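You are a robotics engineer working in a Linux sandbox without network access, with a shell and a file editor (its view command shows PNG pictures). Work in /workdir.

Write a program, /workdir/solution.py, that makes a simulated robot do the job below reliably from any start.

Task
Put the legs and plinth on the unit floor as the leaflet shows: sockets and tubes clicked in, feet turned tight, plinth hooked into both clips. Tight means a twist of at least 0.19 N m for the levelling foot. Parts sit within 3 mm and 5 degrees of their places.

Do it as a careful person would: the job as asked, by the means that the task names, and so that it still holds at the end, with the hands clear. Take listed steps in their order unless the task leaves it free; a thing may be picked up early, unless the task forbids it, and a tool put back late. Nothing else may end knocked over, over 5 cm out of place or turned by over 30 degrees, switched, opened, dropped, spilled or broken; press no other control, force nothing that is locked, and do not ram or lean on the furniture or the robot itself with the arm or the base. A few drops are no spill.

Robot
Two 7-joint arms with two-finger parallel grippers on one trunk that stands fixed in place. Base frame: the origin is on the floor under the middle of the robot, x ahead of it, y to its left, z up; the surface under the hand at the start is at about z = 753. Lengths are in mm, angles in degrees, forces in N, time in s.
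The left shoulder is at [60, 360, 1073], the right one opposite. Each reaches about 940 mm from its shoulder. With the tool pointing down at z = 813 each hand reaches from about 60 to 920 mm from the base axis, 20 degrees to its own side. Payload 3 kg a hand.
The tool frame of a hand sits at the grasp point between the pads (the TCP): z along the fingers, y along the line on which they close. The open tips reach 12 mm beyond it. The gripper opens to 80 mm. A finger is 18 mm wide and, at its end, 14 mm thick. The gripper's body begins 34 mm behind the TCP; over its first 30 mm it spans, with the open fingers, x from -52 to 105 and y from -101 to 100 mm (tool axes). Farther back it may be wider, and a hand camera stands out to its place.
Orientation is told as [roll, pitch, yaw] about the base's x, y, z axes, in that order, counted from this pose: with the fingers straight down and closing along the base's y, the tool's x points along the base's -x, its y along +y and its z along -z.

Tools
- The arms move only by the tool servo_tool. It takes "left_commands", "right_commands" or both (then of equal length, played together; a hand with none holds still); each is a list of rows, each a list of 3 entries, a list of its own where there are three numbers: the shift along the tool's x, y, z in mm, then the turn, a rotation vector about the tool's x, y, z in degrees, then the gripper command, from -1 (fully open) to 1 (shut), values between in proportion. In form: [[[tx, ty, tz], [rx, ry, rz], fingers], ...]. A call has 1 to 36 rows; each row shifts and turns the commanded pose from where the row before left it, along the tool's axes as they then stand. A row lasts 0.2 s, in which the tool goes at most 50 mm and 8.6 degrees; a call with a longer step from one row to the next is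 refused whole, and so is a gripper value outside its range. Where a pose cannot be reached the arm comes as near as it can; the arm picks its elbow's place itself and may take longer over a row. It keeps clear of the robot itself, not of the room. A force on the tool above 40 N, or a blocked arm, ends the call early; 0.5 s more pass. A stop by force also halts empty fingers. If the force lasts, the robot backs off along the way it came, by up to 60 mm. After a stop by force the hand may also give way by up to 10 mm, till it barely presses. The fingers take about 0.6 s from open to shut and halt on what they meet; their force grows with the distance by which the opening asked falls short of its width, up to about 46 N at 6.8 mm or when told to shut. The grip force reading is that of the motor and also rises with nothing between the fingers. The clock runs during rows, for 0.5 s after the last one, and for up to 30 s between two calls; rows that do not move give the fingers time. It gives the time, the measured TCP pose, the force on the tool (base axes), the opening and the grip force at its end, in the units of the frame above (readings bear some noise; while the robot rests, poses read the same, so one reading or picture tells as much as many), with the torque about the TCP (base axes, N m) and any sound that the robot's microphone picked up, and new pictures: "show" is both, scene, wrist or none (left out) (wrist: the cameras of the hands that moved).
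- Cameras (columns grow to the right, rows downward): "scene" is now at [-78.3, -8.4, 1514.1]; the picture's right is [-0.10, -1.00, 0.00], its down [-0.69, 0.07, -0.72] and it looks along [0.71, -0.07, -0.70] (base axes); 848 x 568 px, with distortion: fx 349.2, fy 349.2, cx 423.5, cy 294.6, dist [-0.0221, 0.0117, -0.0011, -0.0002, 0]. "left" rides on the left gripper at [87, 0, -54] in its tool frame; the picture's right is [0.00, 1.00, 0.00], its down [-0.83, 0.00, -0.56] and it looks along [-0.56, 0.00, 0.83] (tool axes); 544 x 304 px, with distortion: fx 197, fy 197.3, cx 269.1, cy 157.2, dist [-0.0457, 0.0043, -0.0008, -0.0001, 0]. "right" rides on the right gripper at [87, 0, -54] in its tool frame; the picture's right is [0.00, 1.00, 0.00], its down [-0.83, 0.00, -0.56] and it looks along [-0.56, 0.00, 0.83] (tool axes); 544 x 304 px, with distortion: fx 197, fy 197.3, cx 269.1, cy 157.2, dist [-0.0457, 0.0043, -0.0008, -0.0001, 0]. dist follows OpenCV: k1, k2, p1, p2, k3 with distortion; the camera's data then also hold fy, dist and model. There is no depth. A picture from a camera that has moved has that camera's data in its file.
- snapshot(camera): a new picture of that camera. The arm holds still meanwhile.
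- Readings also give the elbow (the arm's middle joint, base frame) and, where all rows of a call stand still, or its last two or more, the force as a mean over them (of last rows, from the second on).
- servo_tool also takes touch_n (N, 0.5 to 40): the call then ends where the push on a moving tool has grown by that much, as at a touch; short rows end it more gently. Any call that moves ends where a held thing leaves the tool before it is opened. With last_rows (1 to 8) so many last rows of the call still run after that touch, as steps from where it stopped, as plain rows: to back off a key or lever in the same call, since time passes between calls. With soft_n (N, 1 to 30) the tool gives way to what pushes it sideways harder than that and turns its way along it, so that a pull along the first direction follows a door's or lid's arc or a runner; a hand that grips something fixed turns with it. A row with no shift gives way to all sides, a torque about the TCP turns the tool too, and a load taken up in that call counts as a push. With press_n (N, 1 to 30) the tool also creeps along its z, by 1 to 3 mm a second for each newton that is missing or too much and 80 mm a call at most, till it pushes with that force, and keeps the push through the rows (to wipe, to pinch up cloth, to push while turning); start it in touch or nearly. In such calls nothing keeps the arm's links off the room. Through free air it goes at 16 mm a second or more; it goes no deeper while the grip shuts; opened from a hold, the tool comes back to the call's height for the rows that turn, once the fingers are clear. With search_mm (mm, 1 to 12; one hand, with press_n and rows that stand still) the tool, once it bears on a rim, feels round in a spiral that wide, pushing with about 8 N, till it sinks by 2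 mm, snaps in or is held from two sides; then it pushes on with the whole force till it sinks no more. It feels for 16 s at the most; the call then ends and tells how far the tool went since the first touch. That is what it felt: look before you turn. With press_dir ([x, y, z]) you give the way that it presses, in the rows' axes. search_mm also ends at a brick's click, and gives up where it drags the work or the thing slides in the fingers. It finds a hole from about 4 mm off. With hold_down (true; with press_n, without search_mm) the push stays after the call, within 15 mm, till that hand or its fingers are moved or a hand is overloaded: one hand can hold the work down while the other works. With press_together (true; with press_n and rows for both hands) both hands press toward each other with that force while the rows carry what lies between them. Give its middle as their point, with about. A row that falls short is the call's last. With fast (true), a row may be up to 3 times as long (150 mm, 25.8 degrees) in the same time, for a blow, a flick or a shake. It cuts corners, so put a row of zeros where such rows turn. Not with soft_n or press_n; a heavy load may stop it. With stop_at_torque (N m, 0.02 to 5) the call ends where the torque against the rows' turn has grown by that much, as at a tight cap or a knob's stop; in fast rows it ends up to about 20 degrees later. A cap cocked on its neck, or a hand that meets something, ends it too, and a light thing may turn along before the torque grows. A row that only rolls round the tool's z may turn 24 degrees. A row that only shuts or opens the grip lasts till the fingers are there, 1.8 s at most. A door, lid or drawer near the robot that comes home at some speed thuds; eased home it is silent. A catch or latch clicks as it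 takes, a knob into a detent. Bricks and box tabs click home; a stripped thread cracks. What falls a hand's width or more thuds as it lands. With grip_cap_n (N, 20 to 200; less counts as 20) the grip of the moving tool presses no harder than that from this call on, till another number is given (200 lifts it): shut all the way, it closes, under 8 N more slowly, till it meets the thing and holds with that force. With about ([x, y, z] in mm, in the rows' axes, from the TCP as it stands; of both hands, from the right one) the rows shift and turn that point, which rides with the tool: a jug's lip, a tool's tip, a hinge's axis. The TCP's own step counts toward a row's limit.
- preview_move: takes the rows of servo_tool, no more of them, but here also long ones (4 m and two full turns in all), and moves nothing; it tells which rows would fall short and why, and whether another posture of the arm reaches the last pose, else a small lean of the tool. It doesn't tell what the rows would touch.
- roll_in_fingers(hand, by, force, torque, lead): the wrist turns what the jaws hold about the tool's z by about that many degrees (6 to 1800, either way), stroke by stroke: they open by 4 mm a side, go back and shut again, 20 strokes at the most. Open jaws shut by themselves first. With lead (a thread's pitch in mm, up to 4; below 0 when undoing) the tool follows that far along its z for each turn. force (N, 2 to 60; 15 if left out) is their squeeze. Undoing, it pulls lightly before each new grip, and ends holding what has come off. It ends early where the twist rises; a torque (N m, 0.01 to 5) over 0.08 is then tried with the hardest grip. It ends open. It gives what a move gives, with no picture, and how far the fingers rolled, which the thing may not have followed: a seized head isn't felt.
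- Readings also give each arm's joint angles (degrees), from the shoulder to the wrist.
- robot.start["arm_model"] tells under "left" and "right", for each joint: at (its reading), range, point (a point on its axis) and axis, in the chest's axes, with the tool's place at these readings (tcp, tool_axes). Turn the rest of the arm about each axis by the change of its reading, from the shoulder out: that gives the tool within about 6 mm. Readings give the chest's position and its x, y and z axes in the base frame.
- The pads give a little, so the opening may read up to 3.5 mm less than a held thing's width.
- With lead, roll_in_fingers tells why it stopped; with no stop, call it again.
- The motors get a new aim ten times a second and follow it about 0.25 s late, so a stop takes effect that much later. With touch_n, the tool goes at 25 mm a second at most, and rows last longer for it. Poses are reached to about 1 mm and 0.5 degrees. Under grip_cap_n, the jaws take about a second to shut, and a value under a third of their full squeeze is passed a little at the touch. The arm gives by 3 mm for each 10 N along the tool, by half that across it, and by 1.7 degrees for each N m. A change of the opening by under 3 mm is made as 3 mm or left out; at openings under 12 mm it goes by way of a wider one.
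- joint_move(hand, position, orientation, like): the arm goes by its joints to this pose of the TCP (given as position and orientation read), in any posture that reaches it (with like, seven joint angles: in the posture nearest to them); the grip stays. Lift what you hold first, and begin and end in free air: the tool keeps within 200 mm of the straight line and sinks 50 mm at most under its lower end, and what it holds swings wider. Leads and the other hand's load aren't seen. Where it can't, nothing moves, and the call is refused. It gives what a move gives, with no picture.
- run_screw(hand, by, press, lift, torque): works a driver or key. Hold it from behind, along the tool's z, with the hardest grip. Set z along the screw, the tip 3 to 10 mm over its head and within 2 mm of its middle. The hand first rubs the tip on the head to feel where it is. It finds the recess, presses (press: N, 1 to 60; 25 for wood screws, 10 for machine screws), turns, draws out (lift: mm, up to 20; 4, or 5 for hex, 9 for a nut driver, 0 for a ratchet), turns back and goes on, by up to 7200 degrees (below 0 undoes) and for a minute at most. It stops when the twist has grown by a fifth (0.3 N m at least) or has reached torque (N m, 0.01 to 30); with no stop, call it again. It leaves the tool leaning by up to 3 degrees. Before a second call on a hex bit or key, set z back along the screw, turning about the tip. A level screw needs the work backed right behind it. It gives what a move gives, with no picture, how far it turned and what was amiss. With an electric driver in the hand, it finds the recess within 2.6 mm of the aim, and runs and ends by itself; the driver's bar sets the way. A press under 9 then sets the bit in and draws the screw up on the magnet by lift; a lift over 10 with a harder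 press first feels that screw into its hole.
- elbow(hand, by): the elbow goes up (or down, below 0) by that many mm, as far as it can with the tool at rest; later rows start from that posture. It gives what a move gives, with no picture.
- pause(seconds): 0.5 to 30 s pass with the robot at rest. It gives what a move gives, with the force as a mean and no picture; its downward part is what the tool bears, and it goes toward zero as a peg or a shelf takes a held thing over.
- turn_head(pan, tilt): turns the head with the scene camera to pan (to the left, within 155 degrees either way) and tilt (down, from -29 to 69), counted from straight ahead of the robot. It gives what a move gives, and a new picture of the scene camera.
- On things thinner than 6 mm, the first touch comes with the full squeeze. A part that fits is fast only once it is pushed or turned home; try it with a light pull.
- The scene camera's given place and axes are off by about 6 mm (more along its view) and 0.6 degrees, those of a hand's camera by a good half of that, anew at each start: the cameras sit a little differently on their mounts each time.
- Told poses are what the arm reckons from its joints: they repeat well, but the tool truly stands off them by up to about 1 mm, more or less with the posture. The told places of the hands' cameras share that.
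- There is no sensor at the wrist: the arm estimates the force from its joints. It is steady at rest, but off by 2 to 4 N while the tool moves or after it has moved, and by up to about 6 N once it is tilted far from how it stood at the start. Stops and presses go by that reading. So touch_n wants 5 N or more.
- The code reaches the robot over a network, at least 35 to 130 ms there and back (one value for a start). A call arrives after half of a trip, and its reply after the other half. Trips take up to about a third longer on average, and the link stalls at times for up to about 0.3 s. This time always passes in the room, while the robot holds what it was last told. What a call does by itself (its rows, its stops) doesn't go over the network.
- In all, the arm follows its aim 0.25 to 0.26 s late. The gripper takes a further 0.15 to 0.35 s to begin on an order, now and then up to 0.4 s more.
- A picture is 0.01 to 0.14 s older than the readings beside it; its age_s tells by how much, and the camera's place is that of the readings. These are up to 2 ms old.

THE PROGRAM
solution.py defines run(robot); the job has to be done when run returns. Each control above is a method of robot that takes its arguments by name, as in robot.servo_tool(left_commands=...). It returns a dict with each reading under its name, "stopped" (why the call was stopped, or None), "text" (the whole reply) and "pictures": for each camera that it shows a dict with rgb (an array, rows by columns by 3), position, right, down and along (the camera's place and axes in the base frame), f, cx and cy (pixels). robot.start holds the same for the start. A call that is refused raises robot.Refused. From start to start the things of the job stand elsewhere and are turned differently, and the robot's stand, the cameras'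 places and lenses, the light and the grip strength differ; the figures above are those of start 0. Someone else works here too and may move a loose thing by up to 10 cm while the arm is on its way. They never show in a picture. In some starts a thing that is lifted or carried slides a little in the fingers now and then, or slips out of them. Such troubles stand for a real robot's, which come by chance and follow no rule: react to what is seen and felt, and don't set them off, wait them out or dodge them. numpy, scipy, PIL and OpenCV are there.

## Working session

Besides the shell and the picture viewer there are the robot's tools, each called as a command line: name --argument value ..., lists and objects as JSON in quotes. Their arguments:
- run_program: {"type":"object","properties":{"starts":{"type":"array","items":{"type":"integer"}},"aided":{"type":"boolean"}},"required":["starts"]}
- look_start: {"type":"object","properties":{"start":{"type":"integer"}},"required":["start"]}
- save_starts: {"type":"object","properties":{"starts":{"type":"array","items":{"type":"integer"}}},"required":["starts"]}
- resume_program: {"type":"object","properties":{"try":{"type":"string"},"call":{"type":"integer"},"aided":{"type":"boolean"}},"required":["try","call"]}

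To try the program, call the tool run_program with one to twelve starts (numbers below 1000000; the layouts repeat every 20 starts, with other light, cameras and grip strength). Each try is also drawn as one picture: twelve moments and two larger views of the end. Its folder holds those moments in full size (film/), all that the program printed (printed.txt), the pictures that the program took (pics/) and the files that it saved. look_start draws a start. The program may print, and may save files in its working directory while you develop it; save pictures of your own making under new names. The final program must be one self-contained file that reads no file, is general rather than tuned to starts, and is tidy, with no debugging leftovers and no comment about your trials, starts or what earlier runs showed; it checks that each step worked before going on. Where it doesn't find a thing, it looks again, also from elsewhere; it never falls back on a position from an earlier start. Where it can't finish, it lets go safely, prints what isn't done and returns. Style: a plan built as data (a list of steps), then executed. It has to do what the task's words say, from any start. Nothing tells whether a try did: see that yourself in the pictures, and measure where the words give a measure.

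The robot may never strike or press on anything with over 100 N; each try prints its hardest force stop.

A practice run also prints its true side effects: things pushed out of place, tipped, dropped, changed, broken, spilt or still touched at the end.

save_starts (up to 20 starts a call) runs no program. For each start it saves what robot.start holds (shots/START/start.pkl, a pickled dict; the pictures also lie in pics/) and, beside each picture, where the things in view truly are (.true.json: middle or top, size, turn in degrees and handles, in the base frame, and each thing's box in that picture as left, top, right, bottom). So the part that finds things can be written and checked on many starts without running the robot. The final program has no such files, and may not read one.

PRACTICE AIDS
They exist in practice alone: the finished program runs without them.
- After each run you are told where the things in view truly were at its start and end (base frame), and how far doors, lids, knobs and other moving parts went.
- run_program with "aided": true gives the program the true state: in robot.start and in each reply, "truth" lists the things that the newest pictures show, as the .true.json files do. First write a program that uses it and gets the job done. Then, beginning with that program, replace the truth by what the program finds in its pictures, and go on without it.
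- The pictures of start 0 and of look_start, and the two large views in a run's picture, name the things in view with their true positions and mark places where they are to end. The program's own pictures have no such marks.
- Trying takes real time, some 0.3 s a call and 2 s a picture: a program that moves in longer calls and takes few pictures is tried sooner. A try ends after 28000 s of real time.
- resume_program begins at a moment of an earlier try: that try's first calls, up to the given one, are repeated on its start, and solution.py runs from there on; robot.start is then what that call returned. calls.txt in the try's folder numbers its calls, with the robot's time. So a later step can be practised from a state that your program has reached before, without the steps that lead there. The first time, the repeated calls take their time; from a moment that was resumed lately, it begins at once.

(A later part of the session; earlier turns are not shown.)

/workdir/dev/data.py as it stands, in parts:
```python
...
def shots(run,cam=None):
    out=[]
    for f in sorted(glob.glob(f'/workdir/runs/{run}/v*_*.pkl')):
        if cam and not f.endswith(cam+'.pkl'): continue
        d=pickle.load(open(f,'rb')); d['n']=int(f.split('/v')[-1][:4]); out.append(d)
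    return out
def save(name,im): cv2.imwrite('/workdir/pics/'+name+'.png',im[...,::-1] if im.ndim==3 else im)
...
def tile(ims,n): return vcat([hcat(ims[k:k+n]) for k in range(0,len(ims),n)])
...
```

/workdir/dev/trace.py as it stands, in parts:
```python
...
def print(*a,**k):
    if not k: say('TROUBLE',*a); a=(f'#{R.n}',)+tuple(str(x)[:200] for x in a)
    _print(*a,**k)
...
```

```bash
cd /workdir/dev && cat > /tmp/t1.py <<'E'
from data import *
for d in shots('015_start1'):
    if d['n'] in (254,259,267,270,273,295,296,297,298,299,300,307,315,320) or 320<d['n']<395:
        T=[t for t in d['truth'] or [] if t['name'] in('leg socket','leg tube','levelling foot','plinth clip') and np.hypot(t['centre'][0]-792,t['centre'][1]+158)<25]
        print(d['n'],[(t['name'][-4:],t['centre'],t['tilt']) for t in T])
E
PYTHONPATH=. python3 /tmp/t1.py; sed -n '/STEP set the front right foot/,/STEP turn the front right/p' ../runs/015_start1/log.txt | grep "^  #" | cut -c1-200 | sed -n '33,44p'; sed -n '/STEP turn the front right/,/STEP set the back right/p' ../runs/015_start1/log.txt | grep -i "heard\|snap\|click" | cut -c1-260
```

```text
  #292 529.5 r1  p=[771.9,-171.1,969.0] o=[8.6,-5.0,-44.9] F=[-0.5,1.1,0.3] Mz=0.09 op=72.0 q467=[87.7,49.3,51.1] 
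  #293 532.5 r12  p=[784.5,-160.0,909.6] o=[3.9,-1.0,12.8] F=[0.4,-0.7,0.6] Mz=0.15 op=72.0 q467=[73.3,59.9,-3.8] 
  #294 picture right
  #295 534.3 r5  p=[784.9,-159.9,873.9] o=[3.9,-1.0,10.6] F=[-1.6,-0.7,0.1] Mz=0.28 op=72.0 q467=[73.9,56.4,-2.1] 
  #296 536.0 r1  p=[785.0,-159.9,873.9] o=[3.9,-1.0,10.6] F=[-1.4,-1.0,0.1] Mz=0.27 op=53.6 q467=[73.9,56.4,-2.1] 
  #297 537.2 r3  p=[784.7,-160.1,910.2] o=[3.9,-1.0,10.6] F=[-1.2,-1.1,-0.4] Mz=0.06 op=53.6 q467=[73.5,59.7,-1.6] ['heard: pop']
  #298 538.4 r3  p=[789.7,-157.2,906.1] o=[0.1,-0.1,14.7] F=[0.8,0.7,-0.1] Mz=0.18 op=53.6 q467=[69.6,62.1,-2.9] 
  #299 picture right
  #300 540.0 r4  p=[786.5,-159.5,900.1] o=[0.9,9.4,19.5] F=[2.0,0.1,0.2] Mz=0.26 op=53.6 q467=[51.7,80.0,-6.6] 
  #301 541.4 r7 {'touch_n': 7} p=[786.3,-158.6,893.0] o=[0.8,9.4,19.5] F=[0.9,-0.3,-0.4] Mz=0.36 op=53.6 q467=[52.1,79.1,-6.5] ['stopped in row 4 (right hand): the force on the tool changed by as much
  #302 558.6 r3 {'press_n': 8,'search_mm': 6} p=[781.2,-156.7,892.7] o=[0.6,9.4,19.0] F=[-0.8,-2.4,8.7] Mz=0.25 op=53.4 q467=[55.0,77.8,-5.7] ['the right tool went since the first touch: [-5.2,2.0,-0.
  #303 560.2 r5 {'press_n': 1} p=[780.4,-155.8,893.4] o=[1.0,9.5,19.1] F=[-0.5,0.1,0.1] Mz=0.17 op=53.4 q467=[55.4,77.8,-5.8] Traceback (most recent call last):
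  File "/tmp/t1.py", line 1, in <module>
    from data import *
  File "/workdir/dev/data.py", line 1, in <module>
    import sys,glob,pickle,re,numpy as np,cv2
ModuleNotFoundError: No module named 'cv2'
```

```bash
cd /workdir/dev && echo $PYTHONPATH; cp /tmp/t1.py t1.py; python3 t1.py
```

```text
254 [('clip', [802.0, -154.0, 809.0], 1), ('cket', [792.0, -158.0, 765.0], 1), ('tube', [791.0, -158.0, 802.0], 1)]
259 [('clip', [802.0, -154.0, 809.0], 1), ('cket', [792.0, -158.0, 765.0], 1), ('tube', [791.0, -158.0, 802.0], 1), ('foot', [790.0, -157.0, 880.0], 0)]
267 [('clip', [800.0, -155.0, 811.0], 4), ('cket', [791.0, -158.0, 767.0], 4), ('tube', [789.0, -159.0, 803.0], 4), ('foot', [786.0, -160.0, 849.0], 4)]
270 [('clip', [800.0, -155.0, 811.0], 4), ('cket', [791.0, -158.0, 767.0], 4), ('tube', [789.0, -159.0, 803.0], 4), ('foot', [786.0, -160.0, 849.0], 4)]
273 [('clip', [800.0, -155.0, 811.0], 4), ('cket', [791.0, -158.0, 767.0], 4), ('tube', [789.0, -159.0, 803.0], 4), ('foot', [786.0, -160.0, 849.0], 4)]
299 [('clip', [804.0, -155.0, 843.0], 4), ('cket', [791.0, -158.0, 767.0], 4), ('tube', [793.0, -161.0, 835.0], 4), ('foot', [791.0, -159.0, 881.0], 4)]
307 [('clip', [793.0, -158.0, 847.0], 6), ('cket', [792.0, -158.0, 766.0], 2), ('tube', [779.0, -154.0, 841.0], 6), ('foot', [784.0, -155.0, 887.0], 6)]
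315 [('clip', [793.0, -158.0, 846.0], 7), ('cket', [792.0, -158.0, 766.0], 1), ('tube', [779.0, -155.0, 841.0], 6), ('foot', [784.0, -156.0, 886.0], 6)]
320 [('clip', [805.0, -162.0, 810.0], 0), ('cket', [792.0, -158.0, 765.0], 0), ('tube', [792.0, -158.0, 803.0], 0), ('foot', [791.0, -158.0, 849.0], 0)]
361 [('clip', [805.0, -157.0, 809.0], 1), ('cket', [792.0, -158.0, 765.0], 0), ('tube', [792.0, -158.0, 802.0], 0), ('foot', [792.0, -158.0, 839.0], 0)]
370 [('clip', [805.0, -158.0, 808.0], 0), ('cket', [792.0, -158.0, 765.0], 0), ('tube', [792.0, -158.0, 801.0], 0), ('foot', [792.0, -158.0, 836.0], 0)]
372 [('clip', [805.0, -158.0, 808.0], 0), ('cket', [792.0, -158.0, 765.0], 0), ('tube', [792.0, -158.0, 801.0], 0), ('foot', [792.0, -158.0, 836.0], 0)]
381 [('clip', [805.0, -158.0, 808.0], 0), ('cket', [792.0, -158.0, 765.0], 0), ('tube', [792.0, -158.0, 801.0], 0), ('foot', [792.0, -158.0, 836.0], 0)]
390 [('clip', [805.0, -158.0, 808.0], 0), ('cket', [792.0, -158.0, 765.0], 0), ('tube', [792.0, -158.0, 801.0], 0), ('foot', [792.0, -158.0, 835.0], 0)]
392 [('clip', [805.0, -158.0, 808.0], 0), ('cket', [792.0, -158.0, 765.0], 0), ('tube', [792.0, -158.0, 801.0], 0), ('foot', [792.0, -158.0, 835.0], 0)]
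```

```bash
cd /workdir && sed -n '/STEP turn the back left/,/STEP set the front left/p' runs/015_start1/log.txt | grep "^  #\|STROKE" | sed 's/p=\[[^,]*,[^,]*,/z=/; s/o=\[[^,]*,[^,]*,/yaw=/; s/q467=\[[^,]*,[^,]*,/q7=/' | cut -c1-140 | sed -n '1,84p'
```

```text
  #504 909.2 l2  z=909.6] yaw=-29.3] F=[0.9,0.1,-0.8] Mz=0.03 op=72.3 q7=11.3] 
  #505 910.6 l4  z=873.4] yaw=-29.3] F=[1.7,0.3,-0.8] Mz=-0.08 op=72.3 q7=12.4] 
  #506 912.2 l5  z=873.0] yaw=60.6] F=[0.4,-0.6,0.1] Mz=-0.07 op=72.3 q7=94.3] 
  #507 913.2 l2  z=873.0] yaw=60.4] F=[0.6,-0.7,0.0] Mz=-0.06 op=72.3 q7=94.2] 
  #508 915.0 l1  z=873.1] yaw=60.4] F=[0.6,-0.9,-0.1] Mz=-0.12 op=53.0 q7=94.2] 
  #509 916.2 l3 {'press_n': 12} z=872.9] yaw=60.5] F=[-1.5,1.4,11.6] Mz=-0.03 op=53.0 q7=94.1] 
  #510 920.5 l14 {'press_n': 12} z=870.6] yaw=135.6] F=[-4.4,1.1,12.0] Mz=0.02 op=53.0 q7=-167.7] 
  #511 922.1 l5 {'press_n': 1} z=870.7] yaw=135.6] F=[-1.0,-2.0,0.4] Mz=0.0 op=53.0 q7=-167.8] 
  #512 923.3 l1  z=870.6] yaw=135.6] F=[0.3,0.1,-1.4] Mz=0.1 op=72.2 q7=-167.4] 
    STROKE back left 285 12 felt 0.05 turned 284.7
  #513 926.7 l14  z=870.4] yaw=60.6] F=[1.1,0.1,-0.8] Mz=0.03 op=72.2 q7=92.4] 
  #514 927.7 l2  z=870.1] yaw=60.5] F=[0.0,1.5,-1.1] Mz=-0.06 op=72.2 q7=92.4] 
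  #515 928.7 l2  z=870.1] yaw=60.0] F=[-0.3,1.4,-0.7] Mz=-0.05 op=72.2 q7=92.1] 
  #516 930.4 l1  z=870.1] yaw=59.9] F=[0.5,0.8,-1.1] Mz=0.06 op=53.0 q7=91.8] 
  #517 931.6 l3 {'press_n': 12} z=870.3] yaw=59.9] F=[-3.5,3.7,14.0] Mz=-0.01 op=53.0 q7=91.7] 
  #518 935.9 l14 {'press_n': 12} z=867.6] yaw=135.0] F=[-5.1,0.6,9.9] Mz=0.11 op=53.0 q7=-168.9] 
  #519 937.5 l5 {'press_n': 1} z=867.7] yaw=135.0] F=[-3.5,0.7,2.1] Mz=0.1 op=53.0 q7=-168.9] 
  #520 939.1 l1  z=867.7] yaw=135.0] F=[0.4,-0.3,-0.6] Mz=0.09 op=72.0 q7=-168.8] 
    STROKE back left 285 12 felt 0.12 turned 569.8
  #521 942.5 l14  z=867.0] yaw=60.2] F=[-0.7,0.9,0.0] Mz=0.02 op=72.0 q7=90.7] 
  #522 943.5 l2  z=867.1] yaw=60.1] F=[-0.4,0.3,-0.9] Mz=-0.01 op=72.0 q7=90.4] 
  #523 944.5 l2  z=867.8] yaw=60.1] F=[1.2,0.9,-1.3] Mz=0.02 op=72.0 q7=90.5] 
  #524 946.3 l1  z=868.0] yaw=60.4] F=[1.0,-0.1,-1.4] Mz=0.07 op=53.6 q7=90.9] 
  #525 947.5 l3 {'press_n': 12} z=867.5] yaw=60.4] F=[-0.9,2.2,13.3] Mz=-0.03 op=53.6 q7=90.8] 
  #526 951.8 l14 {'press_n': 12} z=865.3] yaw=135.6] F=[-1.1,2.1,10.8] Mz=0.05 op=53.6 q7=-169.2] 
  #527 953.4 l5 {'press_n': 1} z=865.3] yaw=135.6] F=[1.5,-1.5,2.5] Mz=0.03 op=53.6 q7=-169.2] 
  #528 954.6 l1  z=864.5] yaw=135.6] F=[1.0,1.4,0.0] Mz=0.03 op=72.5 q7=-169.1] 
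    STROKE back left 285 12 felt 0.08 turned 854.47
  #529 958.0 l14  z=864.8] yaw=60.3] F=[-0.1,0.5,-0.5] Mz=-0.02 op=72.5 q7=89.2] 
  #530 959.0 l2  z=864.6] yaw=60.1] F=[0.3,0.4,-0.6] Mz=0.14 op=72.5 q7=89.5] 
  #531 960.0 l2  z=865.7] yaw=60.1] F=[0.2,1.0,0.2] Mz=-0.01 op=72.5 q7=89.4] 
  #532 961.7 l1  z=865.8] yaw=60.2] F=[0.7,0.4,-0.1] Mz=-0.02 op=53.0 q7=89.4] 
  #533 962.9 l3 {'press_n': 12} z=865.7] yaw=60.2] F=[-2.5,0.7,12.3] Mz=-0.13 op=53.0 q7=89.3] 
  #534 967.2 l14 {'press_n': 12} z=863.5] yaw=135.3] F=[-4.9,1.3,10.6] Mz=0.08 op=53.0 q7=-170.3] 
  #535 968.8 l5 {'press_n': 1} z=863.5] yaw=135.3] F=[-0.1,-2.7,0.3] Mz=0.07 op=53.0 q7=-170.2] 
  #536 970.0 l1  z=862.7] yaw=135.3] F=[1.4,-0.7,0.3] Mz=0.03 op=72.2 q7=-170.1] 
    STROKE back left 285 12 felt 0.21 turned 1139.41
  #537 973.2 l13  z=863.0] yaw=45.9] F=[1.8,0.8,0.1] Mz=0.02 op=72.2 q7=75.5] 
  #538 974.2 l2  z=862.8] yaw=45.7] F=[0.9,0.3,-0.2] Mz=-0.05 op=72.2 q7=75.2] 
  #539 976.1 l1  z=862.9] yaw=45.7] F=[0.2,0.5,0.0] Mz=-0.08 op=53.2 q7=75.4] 
  #540 977.4 l3 {'press_n': 12} z=862.8] yaw=45.7] F=[-2.5,2.0,13.3] Mz=0.04 op=53.2 q7=75.3] 
  #541 981.4 l13 {'press_n': 12} z=860.9] yaw=135.0] F=[-4.8,0.0,11.6] Mz=0.04 op=53.2 q7=-171.1] 
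  #542 983.0 l5 {'press_n': 1} z=860.9] yaw=135.0] F=[-1.8,-2.4,1.1] Mz=0.02 op=53.2 q7=-171.0] 
  #543 984.2 l1  z=860.0] yaw=135.1] F=[-0.2,0.8,-0.5] Mz=0.06 op=72.2 q7=-170.8] 
    STROKE back left 270.59 12 felt 0.0 turned 1410.2
  #544 985.5 l3  z=859.7] yaw=165.5] F=[0.7,0.6,-0.6] Mz=0.0 op=72.2 q7=-142.9] 
  #545 986.5 l2  z=860.7] yaw=165.4] F=[1.0,-0.1,-1.3] Mz=-0.09 op=72.2 q7=-143.2] 
  #546 987.5 l2  z=860.6] yaw=165.3] F=[1.7,-0.3,-0.3] Mz=-0.11 op=72.2 q7=-142.9] 
  #547 989.2 l1  z=860.7] yaw=165.3] F=[1.6,-0.1,-0.4] Mz=-0.1 op=53.6 q7=-142.9] 
  #548 990.4 l3 {'press_n': 25} z=860.5] yaw=165.3] F=[-6.6,4.3,23.9] Mz=0.03 op=53.6 q7=-142.5] 
  #549 991.6 l3 {'press_n': 25} z=860.3] yaw=135.6] F=[-4.1,4.0,23.2] Mz=0.15 op=53.6 q7=-169.9] 
  #550 993.2 l5 {'press_n': 1} z=860.5] yaw=135.3] F=[2.9,-0.6,1.4] Mz=-0.03 op=53.6 q7=-170.4] 
  #551 994.4 l1  z=859.5] yaw=135.3] F=[0.2,0.1,-0.1] Mz=0.01 op=72.5 q7=-170.8] 
    STROKE back left 30 25 felt 0.12 turned 1439.62
  #552 995.6 l3  z=860.4] yaw=165.3] F=[0.4,1.1,0.0] Mz=-0.08 op=72.5 q7=-143.2] 
  #553 996.6 l2  z=860.2] yaw=165.2] F=[0.2,1.2,-0.2] Mz=0.04 op=72.5 q7=-143.6] 
  #554 998.4 l1  z=860.3] yaw=165.1] F=[0.1,1.2,0.1] Mz=0.05 op=53.0 q7=-143.6] 
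  #555 999.6 l3 {'press_n': 25} z=860.1] yaw=165.2] F=[-4.2,3.7,23.0] Mz=0.07 op=53.0 q7=-143.1] 
  #556 1000.8 l3 {'press_n': 25} z=860.0] yaw=135.5] F=[-5.4,3.4,25.5] Mz=0.22 op=53.0 q7=-170.5] 
  #557 1002.4 l5 {'press_n': 1} z=860.0] yaw=135.2] F=[2.5,-0.4,2.4] Mz=0.06 op=53.0 q7=-171.1] 
  #558 1003.6 l1  z=859.4] yaw=135.2] F=[0.4,-0.3,0.7] Mz=-0.01 op=72.0 q7=-171.0] 
    STROKE back left 30 25 felt 0.15 turned 1469.24
  #559 1004.8 l3  z=859.9] yaw=165.3] F=[-0.4,0.2,0.0] Mz=-0.03 op=72.0 q7=-143.6] 
  #560 1005.8 l2  z=860.4] yaw=165.2] F=[0.6,0.4,-0.7] Mz=-0.02 op=72.0 q7=-143.7] 
  #561 1007.5 l1  z=860.4] yaw=165.2] F=[0.5,0.4,0.1] Mz=-0.02 op=53.2 q7=-143.7] 
  #562 1008.7 l3 {'press_n': 25} z=860.2] yaw=165.2] F=[-7.8,4.2,24.5] Mz=-0.03 op=53.3 q7=-143.3] 
  #563 1009.9 l3 {'press_n': 25} z=860.0] yaw=135.6] F=[-6.0,3.5,25.1] Mz=0.21 op=53.3 q7=-170.7] 
  #564 1011.5 l5 {'press_n': 1} z=860.1] yaw=135.2] F=[1.6,-1.7,1.7] Mz=0.02 op=53.3 q7=-171.2] 
  #565 1012.7 l1  z=858.9] yaw=135.2] F=[1.0,0.7,-0.3] Mz=0.15 op=72.3 q7=-170.9] 
    STROKE back left 30 25 felt 0.24 turned 1498.89
  #566 1013.9 l3  z=858.7] yaw=165.3] F=[1.2,0.5,0.0] Mz=0.07 op=72.3 q7=-143.5] 
  #567 1014.9 l2  z=859.5] yaw=165.2] F=[1.6,0.5,-0.7] Mz=0.05 op=72.3 q7=-143.4] 
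  #568 1015.9 l2  z=860.8] yaw=165.2] F=[-0.2,0.1,0.2] Mz=0.04 op=72.3 q7=-143.8] 
  #569 1017.6 l1  z=860.8] yaw=165.2] F=[-0.4,0.2,0.1] Mz=0.03 op=53.6 q7=-143.7] 
  #570 1018.8 l3 {'press_n': 25} z=860.6] yaw=165.2] F=[-4.1,3.4,23.3] Mz=-0.06 op=53.6 q7=-143.4] 
  #571 1020.0 l3 {'press_n': 25} z=860.5] yaw=135.8] F=[-7.3,4.0,25.7] Mz=0.29 op=53.6 q7=-170.3] 
  #572 1021.6 l5 {'press_n': 1} z=860.5] yaw=135.3] F=[1.8,-0.9,2.5] Mz=0.1 op=53.6 q7=-171.0] 
  #573 1022.8 l1  z=860.1] yaw=135.3] F=[0.8,0.0,-0.3] Mz=-0.07 op=72.5 q7=-171.2] 
    STROKE back left 30 25 felt 0.35 turned 1528.25
  #574 1024.0 l3  z=860.3] yaw=165.2] F=[0.6,0.1,-0.4] Mz=0.12 op=72.5 q7=-144.1] 
  #575 1025.0 l2  z=860.6] yaw=165.1] F=[0.1,-0.1,-0.1] Mz=0.11 op=72.5 q7=-143.8] 
  #576 1026.7 l1  z=860.7] yaw=165.1] F=[0.1,0.4,-0.2] Mz=0.14 op=53.0 q7=-143.8] 
  #577 1027.9 l3 {'press_n': 25} z=860.4] yaw=165.1] F=[-4.5,2.5,23.7] Mz=0.08 op=53.0 q7=-143.4] 
  #578 1029.1 l3 {'press_n': 25} z=860.4] yaw=135.6] F=[-5.7,3.9,26.1] Mz=0.21 op=53.0 q7=-170.5] 
```

```bash
cd /workdir/dev && cat > t1.py <<'E'
from data import *
S=shots('015_start1')
for d in S:
    if d['n']>=590:
        T=[t for t in d['truth'] or [] if t['name'] in('leg socket','leg tube','levelling foot','plinth clip') and np.hypot(t['centre'][0]-792,t['centre'][1]-38)<25]
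        print(d['n'],[(t['name'][-4:],t['centre'][2],t['yaw']) for t in T])
print(T[-1]); print([t['name'] for t in S[-1]['truth']])
E
python3 t1.py; ls; cat ../runs/015_start1/calls.txt | sed -n '540,546p' | cut -c1-200
```

```text
591 [('clip', 808.0, -67.0), ('cket', 765.0, -105.0), ('tube', 801.0, -62.0), ('foot', 880.0, -120.0)]
596 [('clip', 809.0, -67.0), ('cket', 765.0, -105.0), ('tube', 802.0, -62.0), ('foot', 847.0, -119.0)]
636 [('clip', 808.0, -71.0), ('cket', 765.0, -110.0), ('tube', 801.0, -67.0), ('foot', 836.0, -89.0)]
646 [('clip', 808.0, -72.0), ('cket', 765.0, -110.0), ('tube', 801.0, -67.0), ('foot', 835.0, -108.0)]
655 [('clip', 808.0, -76.0), ('cket', 765.0, -114.0), ('tube', 802.0, -71.0), ('foot', 835.0, -124.0)]
664 [('clip', 808.0, -86.0), ('cket', 765.0, -124.0), ('tube', 802.0, -81.0), ('foot', 835.0, -138.0)]
673 [('clip', 809.0, -90.0), ('cket', 766.0, -128.0), ('tube', 802.0, -86.0), ('foot', 836.0, -143.0)]
675 [('clip', 809.0, -90.0), ('cket', 766.0, -128.0), ('tube', 802.0, -86.0), ('foot', 836.0, -143.0)]
677 [('clip', 809.0, -90.0), ('cket', 766.0, -128.0), ('tube', 802.0, -86.0), ('foot', 836.0, -143.0)]
683 [('clip', 809.0, -90.0), ('cket', 766.0, -128.0), ('tube', 802.0, -86.0), ('foot', 836.0, -143.0)]
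691 [('clip', 809.0, -90.0), ('cket', 766.0, -128.0), ('tube', 802.0, -86.0), ('foot', 836.0, -143.0)]
694 [('clip', 809.0, -90.0), ('cket', 766.0, -128.0), ('tube', 802.0, -86.0), ('foot', 836.0, -143.0)]
697 [('clip', 809.0, -90.0), ('cket', 766.0, -128.0), ('tube', 802.0, -86.0), ('foot', 836.0, -143.0)]
700 [('clip', 809.0, -90.0), ('cket', 766.0, -128.0), ('tube', 802.0, -86.0), ('foot', 836.0, -143.0)]
702 [('clip', 809.0, -90.0), ('cket', 766.0, -128.0), ('tube', 802.0, -86.0), ('foot', 836.0, -143.0)]
704 [('clip', 809.0, -90.0), ('cket', 766.0, -128.0), ('tube', 802.0, -86.0), ('foot', 836.0, -143.0)]
709 [('clip', 809.0, -89.0), ('cket', 766.0, -128.0), ('tube', 802.0, -86.0), ('foot', 836.0, -143.0)]
{'name': 'levelling foot', 'centre': [793.0, 39.0, 836.0], 'size': [55.0, 55.0, 53.0], 'yaw': -143.0, 'tilt': 1, 'foot_top_z': [808.0, 863.0]}
['plinth clip', 'plinth clip', 'plinth board', 'leg socket', 'leg tube', 'levelling foot', 'leg socket', 'leg tube', 'levelling foot', 'leg socket', 'leg tube', 'levelling foot', 'leg socket', 'leg tube', 'levelling foot', 'leaflet']
aided.py
base.py
c0.pkl
cal.py
cams.pkl
collect.py
data.py
e1.py
e2.py
e3.py
e4.py
e5.py
ed.py
lg.sh
mk.sh
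mont.py
t.py
t0.py
t1.py
tcal.py
tdrop.py
tfind.py
tplan.py
trace.py
tsurvey.py
vis.py
540 977.4 s servo_tool
541 981.4 s servo_tool
542 983.0 s servo_tool
543 984.2 s servo_tool
544 985.5 s servo_tool
545 986.5 s servo_tool
546 987.5 s servo_tool
```

```bash
cd /workdir && cp solution.py dev/sol_trace_015.py && cat > solution.py <<'E'
import numpy as np
def run(robot):
    h='left'
    def go(rows,**k):
        return robot.servo_tool(**{h+'_commands':rows},**k)
    def rows(deg,f,step=23,still=1):
        n=int(np.ceil(abs(deg)/step))
        return [[[0,0,0],[0,0,deg/n],f]]*n+[[[0,0,0],[0,0,0],f]]*still
    S=lambda f,n=1:[[[0,0,0],[0,0,0],f]]*n
    def st(l): return f"yaw {l[h+'_orientation'][2]} Mz {l[h+'_moment'][2]} Fz {l[h+'_contact_force'][2]}"
    def mean(n=4):
        return round(float(np.mean([robot.pause(seconds=0.5)[h+'_moment'][2] for _ in range(n)])),3)
    go(rows(-280,-0.8)); l=go(S(1)); 
    l=go(S(1,3),press_n=25); print('pressed',st(l),mean())
    l=go(rows(15,1),press_n=25); print('free 15',st(l),mean())
    l=go(rows(40,1),press_n=25); print('on 40',st(l),[robot.pause(seconds=0.5)[h+'_moment'][2] for _ in range(6)])
    l=robot.pause(seconds=3); print(l['text'][-330:])
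    for force in (12,25,30):
      for t in (0.15,0.22,0.3,0.4):
        go(S(1,5),press_n=1); go(S(-0.8)); go(rows(-20,-0.8)); go(S(1)); l=go(S(1,3),press_n=force); y=l[h+'_orientation'][2]
        l=go(rows(20,1,step=4),press_n=force,stop_at_torque=t); print(force,t,'went',round(y-l[h+'_orientation'][2],1),st(l),bool(l['stopped']),mean())
    go(S(1,5),press_n=1); go(S(-0.8)); print('open',mean(8))
E
```

```text
(no output)
```

resume_program --try "015_start1" --call 543 --aided true

```text
start 1: the program ran to its end; ended at 1176 s after 150 calls; force stops 0; side effects: none; picture: runs/016_start1/film.png
truly, at the start (base frame, mm): plinth clip middle [629.0, -373.0, 766.0], turned -119.0 degrees; plinth clip middle [736.0, -373.0, 766.0], turned -84.0 degrees; plinth board middle [725.0, -451.0, 807.0], turned -180.0 degrees; leg socket middle [600.0, 202.0, 765.0], turned -90.0 degrees; leg tube middle [600.0, -300.0, 785.0], turned -90.0 degrees; levelling foot middle [600.0, 292.0, 769.0], turned -90.0 degrees; leg socket middle [685.0, 202.0, 765.0], turned -90.0 degrees; leg tube middle [685.0, -300.0, 785.0], turned -90.0 degrees; levelling foot middle [685.0, 292.0, 769.0], turned -90.0 degrees; leg socket middle [770.0, 202.0, 765.0], turned -90.0 degrees; leg tube middle [770.0, -300.0, 785.0], turned -90.0 degrees; levelling foot middle [770.0, 292.0, 769.0], turned -90.0 degrees; leg socket middle [855.0, 202.0, 765.0], turned -90.0 degrees; leg tube middle [855.0, -300.0, 785.0], turned -90.0 degrees; levelling foot middle [855.0, 292.0, 769.0], turned -90.0 degrees
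truly, at the end (base frame, mm): plinth clip middle [805.0, -158.0, 808.0], turned -89.0 degrees; plinth board middle [725.0, -451.0, 807.0], turned -180.0 degrees; leg socket middle [792.0, -158.0, 765.0], turned -118.0 degrees; leg tube middle [792.0, -158.0, 801.0], turned -119.0 degrees; levelling foot middle [792.0, -158.0, 835.0], turned -55.0 degrees; leg socket middle [620.0, -158.0, 765.0], turned 121.0 degrees; leg tube middle [620.0, -158.0, 801.0], turned 168.0 degrees; levelling foot middle [620.0, -158.0, 835.0], turned 113.0 degrees; leg socket middle [621.0, 38.0, 767.0], turned 151.0 degrees; leg tube middle [624.0, 37.0, 803.0], turned -171.0 degrees; levelling foot middle [626.0, 36.0, 837.0], turned 142.0 degrees; leg socket middle [792.0, 38.0, 765.0], turned -105.0 degrees; leg tube middle [792.0, 38.0, 801.0], turned -62.0 degrees; levelling foot middle [855.0, 292.0, 769.0], turned -90.0 degrees; leaflet middle [1044.0, -146.0, 873.0], turned -83.0 degrees
pressed yaw 55.3 Mz 0.01 Fz 24.2 0.02
free 15 yaw 40.4 Mz 0.29 Fz 23.2 0.23
on 40 yaw 0.7 Mz 0.39 Fz 24.5 [0.34, 0.31, 0.29, 0.26, 0.25, 0.23]
0.95, 1.22, 0.6]
right_moment: [-0.2, 0.07, 0.1]
right_opening: 72.2
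right_gripper_force: 0.1
right_joint angles: [7.1, -20.9, -39.7, 143.3, -16.4, 54.4, 12.7]
right_elbow: [14.1, -418.9, 1391.1]
chest position: [-0.7, 0.1, 1072.9]
chest axes: [[1.0, 0.0, 0.0006], [0.0, 1.0, 0.0], [-0.0006, 0.0, 1.0]]
head pan, tilt: [0.0, 45.0]
12 0.15 went 2.5 yaw 17.7 Mz -0.01 Fz -0.4 True 0.022
12 0.22 went 0.9 yaw 36.9 Mz 0.13 Fz -0.3 True 0.143
12 0.3 went 19.5 yaw 37.2 Mz 0.16 Fz 11.4 False 0.112
12 0.4 went 19.7 yaw 37.3 Mz 0.18 Fz 10.4 False 0.03
25 0.15 went 0.9 yaw 56.0 Mz -0.15 Fz 1.4 True -0.115
25 0.22 went 2.5 yaw 73.7 Mz -0.03 Fz 1.1 True -0.018
25 0.3 went 2.7 yaw 90.8 Mz -0.1 Fz 3.7 True -0.068
25 0.4 went 19.4 yaw 91.6 Mz 0.22 Fz 23.3 False 0.092
30 0.15 went 0.6 yaw 110.5 Mz -0.01 Fz 4.8 True 0.048
30 0.22 went 0.7 yaw 127.1 Mz 0.07 Fz 1.8 True 0.105
30 0.3 went 6.9 yaw 120.3 Mz 0.04 Fz 2.8 True 0.052
30 0.4 went 2.4 yaw 125.0 Mz -0.02 Fz 2.5 True 0.01
open 0.081
```

```bash
cd /workdir/dev && cat > t1.py <<'E'
from data import *
S=[d for d in shots('015_start1') if d['n']>=683]
print([(d['n'],d['cam']) for d in S])
save('m1',tile([np.ascontiguousarray(d['pic']['rgb'][::-1,::-1]) for d in S],3))
E
python3 t1.py; sed -n '/STEP hook the plinth/,/STEP take the hands/p' ../runs/015_start1/log.txt | grep "^  #.* r[0-9]" | cut -c1-170
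```

```text
[(683, 'right'), (691, 'left'), (694, 'left'), (697, 'left'), (700, 'left'), (702, 'left'), (704, 'left'), (709, 'right')]
  #681 1184.9 r1  p=[420.7,-599.9,1022.8] o=[-0.1,0.2,-33.7] F=[0.6,0.1,-0.5] Mz=0.1 op=28.1 q467=[143.3,54.4,12.6] 
  #682 1188.5 r15  p=[662.0,-458.3,889.3] o=[0.0,-29.8,-0.3] F=[0.9,0.8,-0.2] Mz=0.14 op=28.1 q467=[125.5,6.1,-67.7] 
  #684 1190.3 r5  p=[658.1,-458.8,853.2] o=[0.0,-29.8,-0.3] F=[0.6,1.1,-0.6] Mz=0.04 op=28.1 q467=[122.3,3.7,-80.9] 
  #685 1191.5 r1  p=[658.1,-458.8,853.3] o=[0.1,-29.8,-0.2] F=[1.1,0.6,-0.4] Mz=0.07 op=15.9 q467=[122.3,3.8,-80.9] 
  #686 1192.7 r3  p=[657.2,-458.7,889.4] o=[0.1,-29.4,-0.3] F=[-0.2,2.4,-3.3] Mz=-0.22 op=15.9 q467=[126.4,5.9,-67.0] 
  #687 1198.0 r22  p=[850.2,-121.9,878.3] o=[0.2,-30.0,89.8] F=[-1.8,0.8,-4.1] Mz=0.11 op=15.9 q467=[38.5,68.8,-90.5] 
  #701 1215.4 r2  p=[849.0,-125.6,870.3] o=[0.3,-29.9,89.7] F=[0.9,0.4,-4.0] Mz=0.25 op=15.9 q467=[40.4,67.7,-91.3] 
  #703 1217.3 r6 {'touch_n': 7} p=[849.0,-125.6,853.0] o=[0.3,-30.0,89.7] F=[-1.5,-1.0,-3.4] Mz=0.12 op=15.9 q467=[38.9,67.0,-91.5] ['stopped in row 6 (right hand): the f
  #707 1226.7 r1  p=[849.1,-125.2,853.2] o=[0.3,-30.0,89.7] F=[-0.4,-0.6,-0.5] Mz=0.21 op=27.9 q467=[38.8,67.1,-91.5] 
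  #708 1227.8 r2  p=[849.2,-125.3,889.1] o=[0.3,-30.0,89.7] F=[1.3,-0.3,-1.4] Mz=0.25 op=27.9 q467=[40.6,68.8,-90.4] 
```

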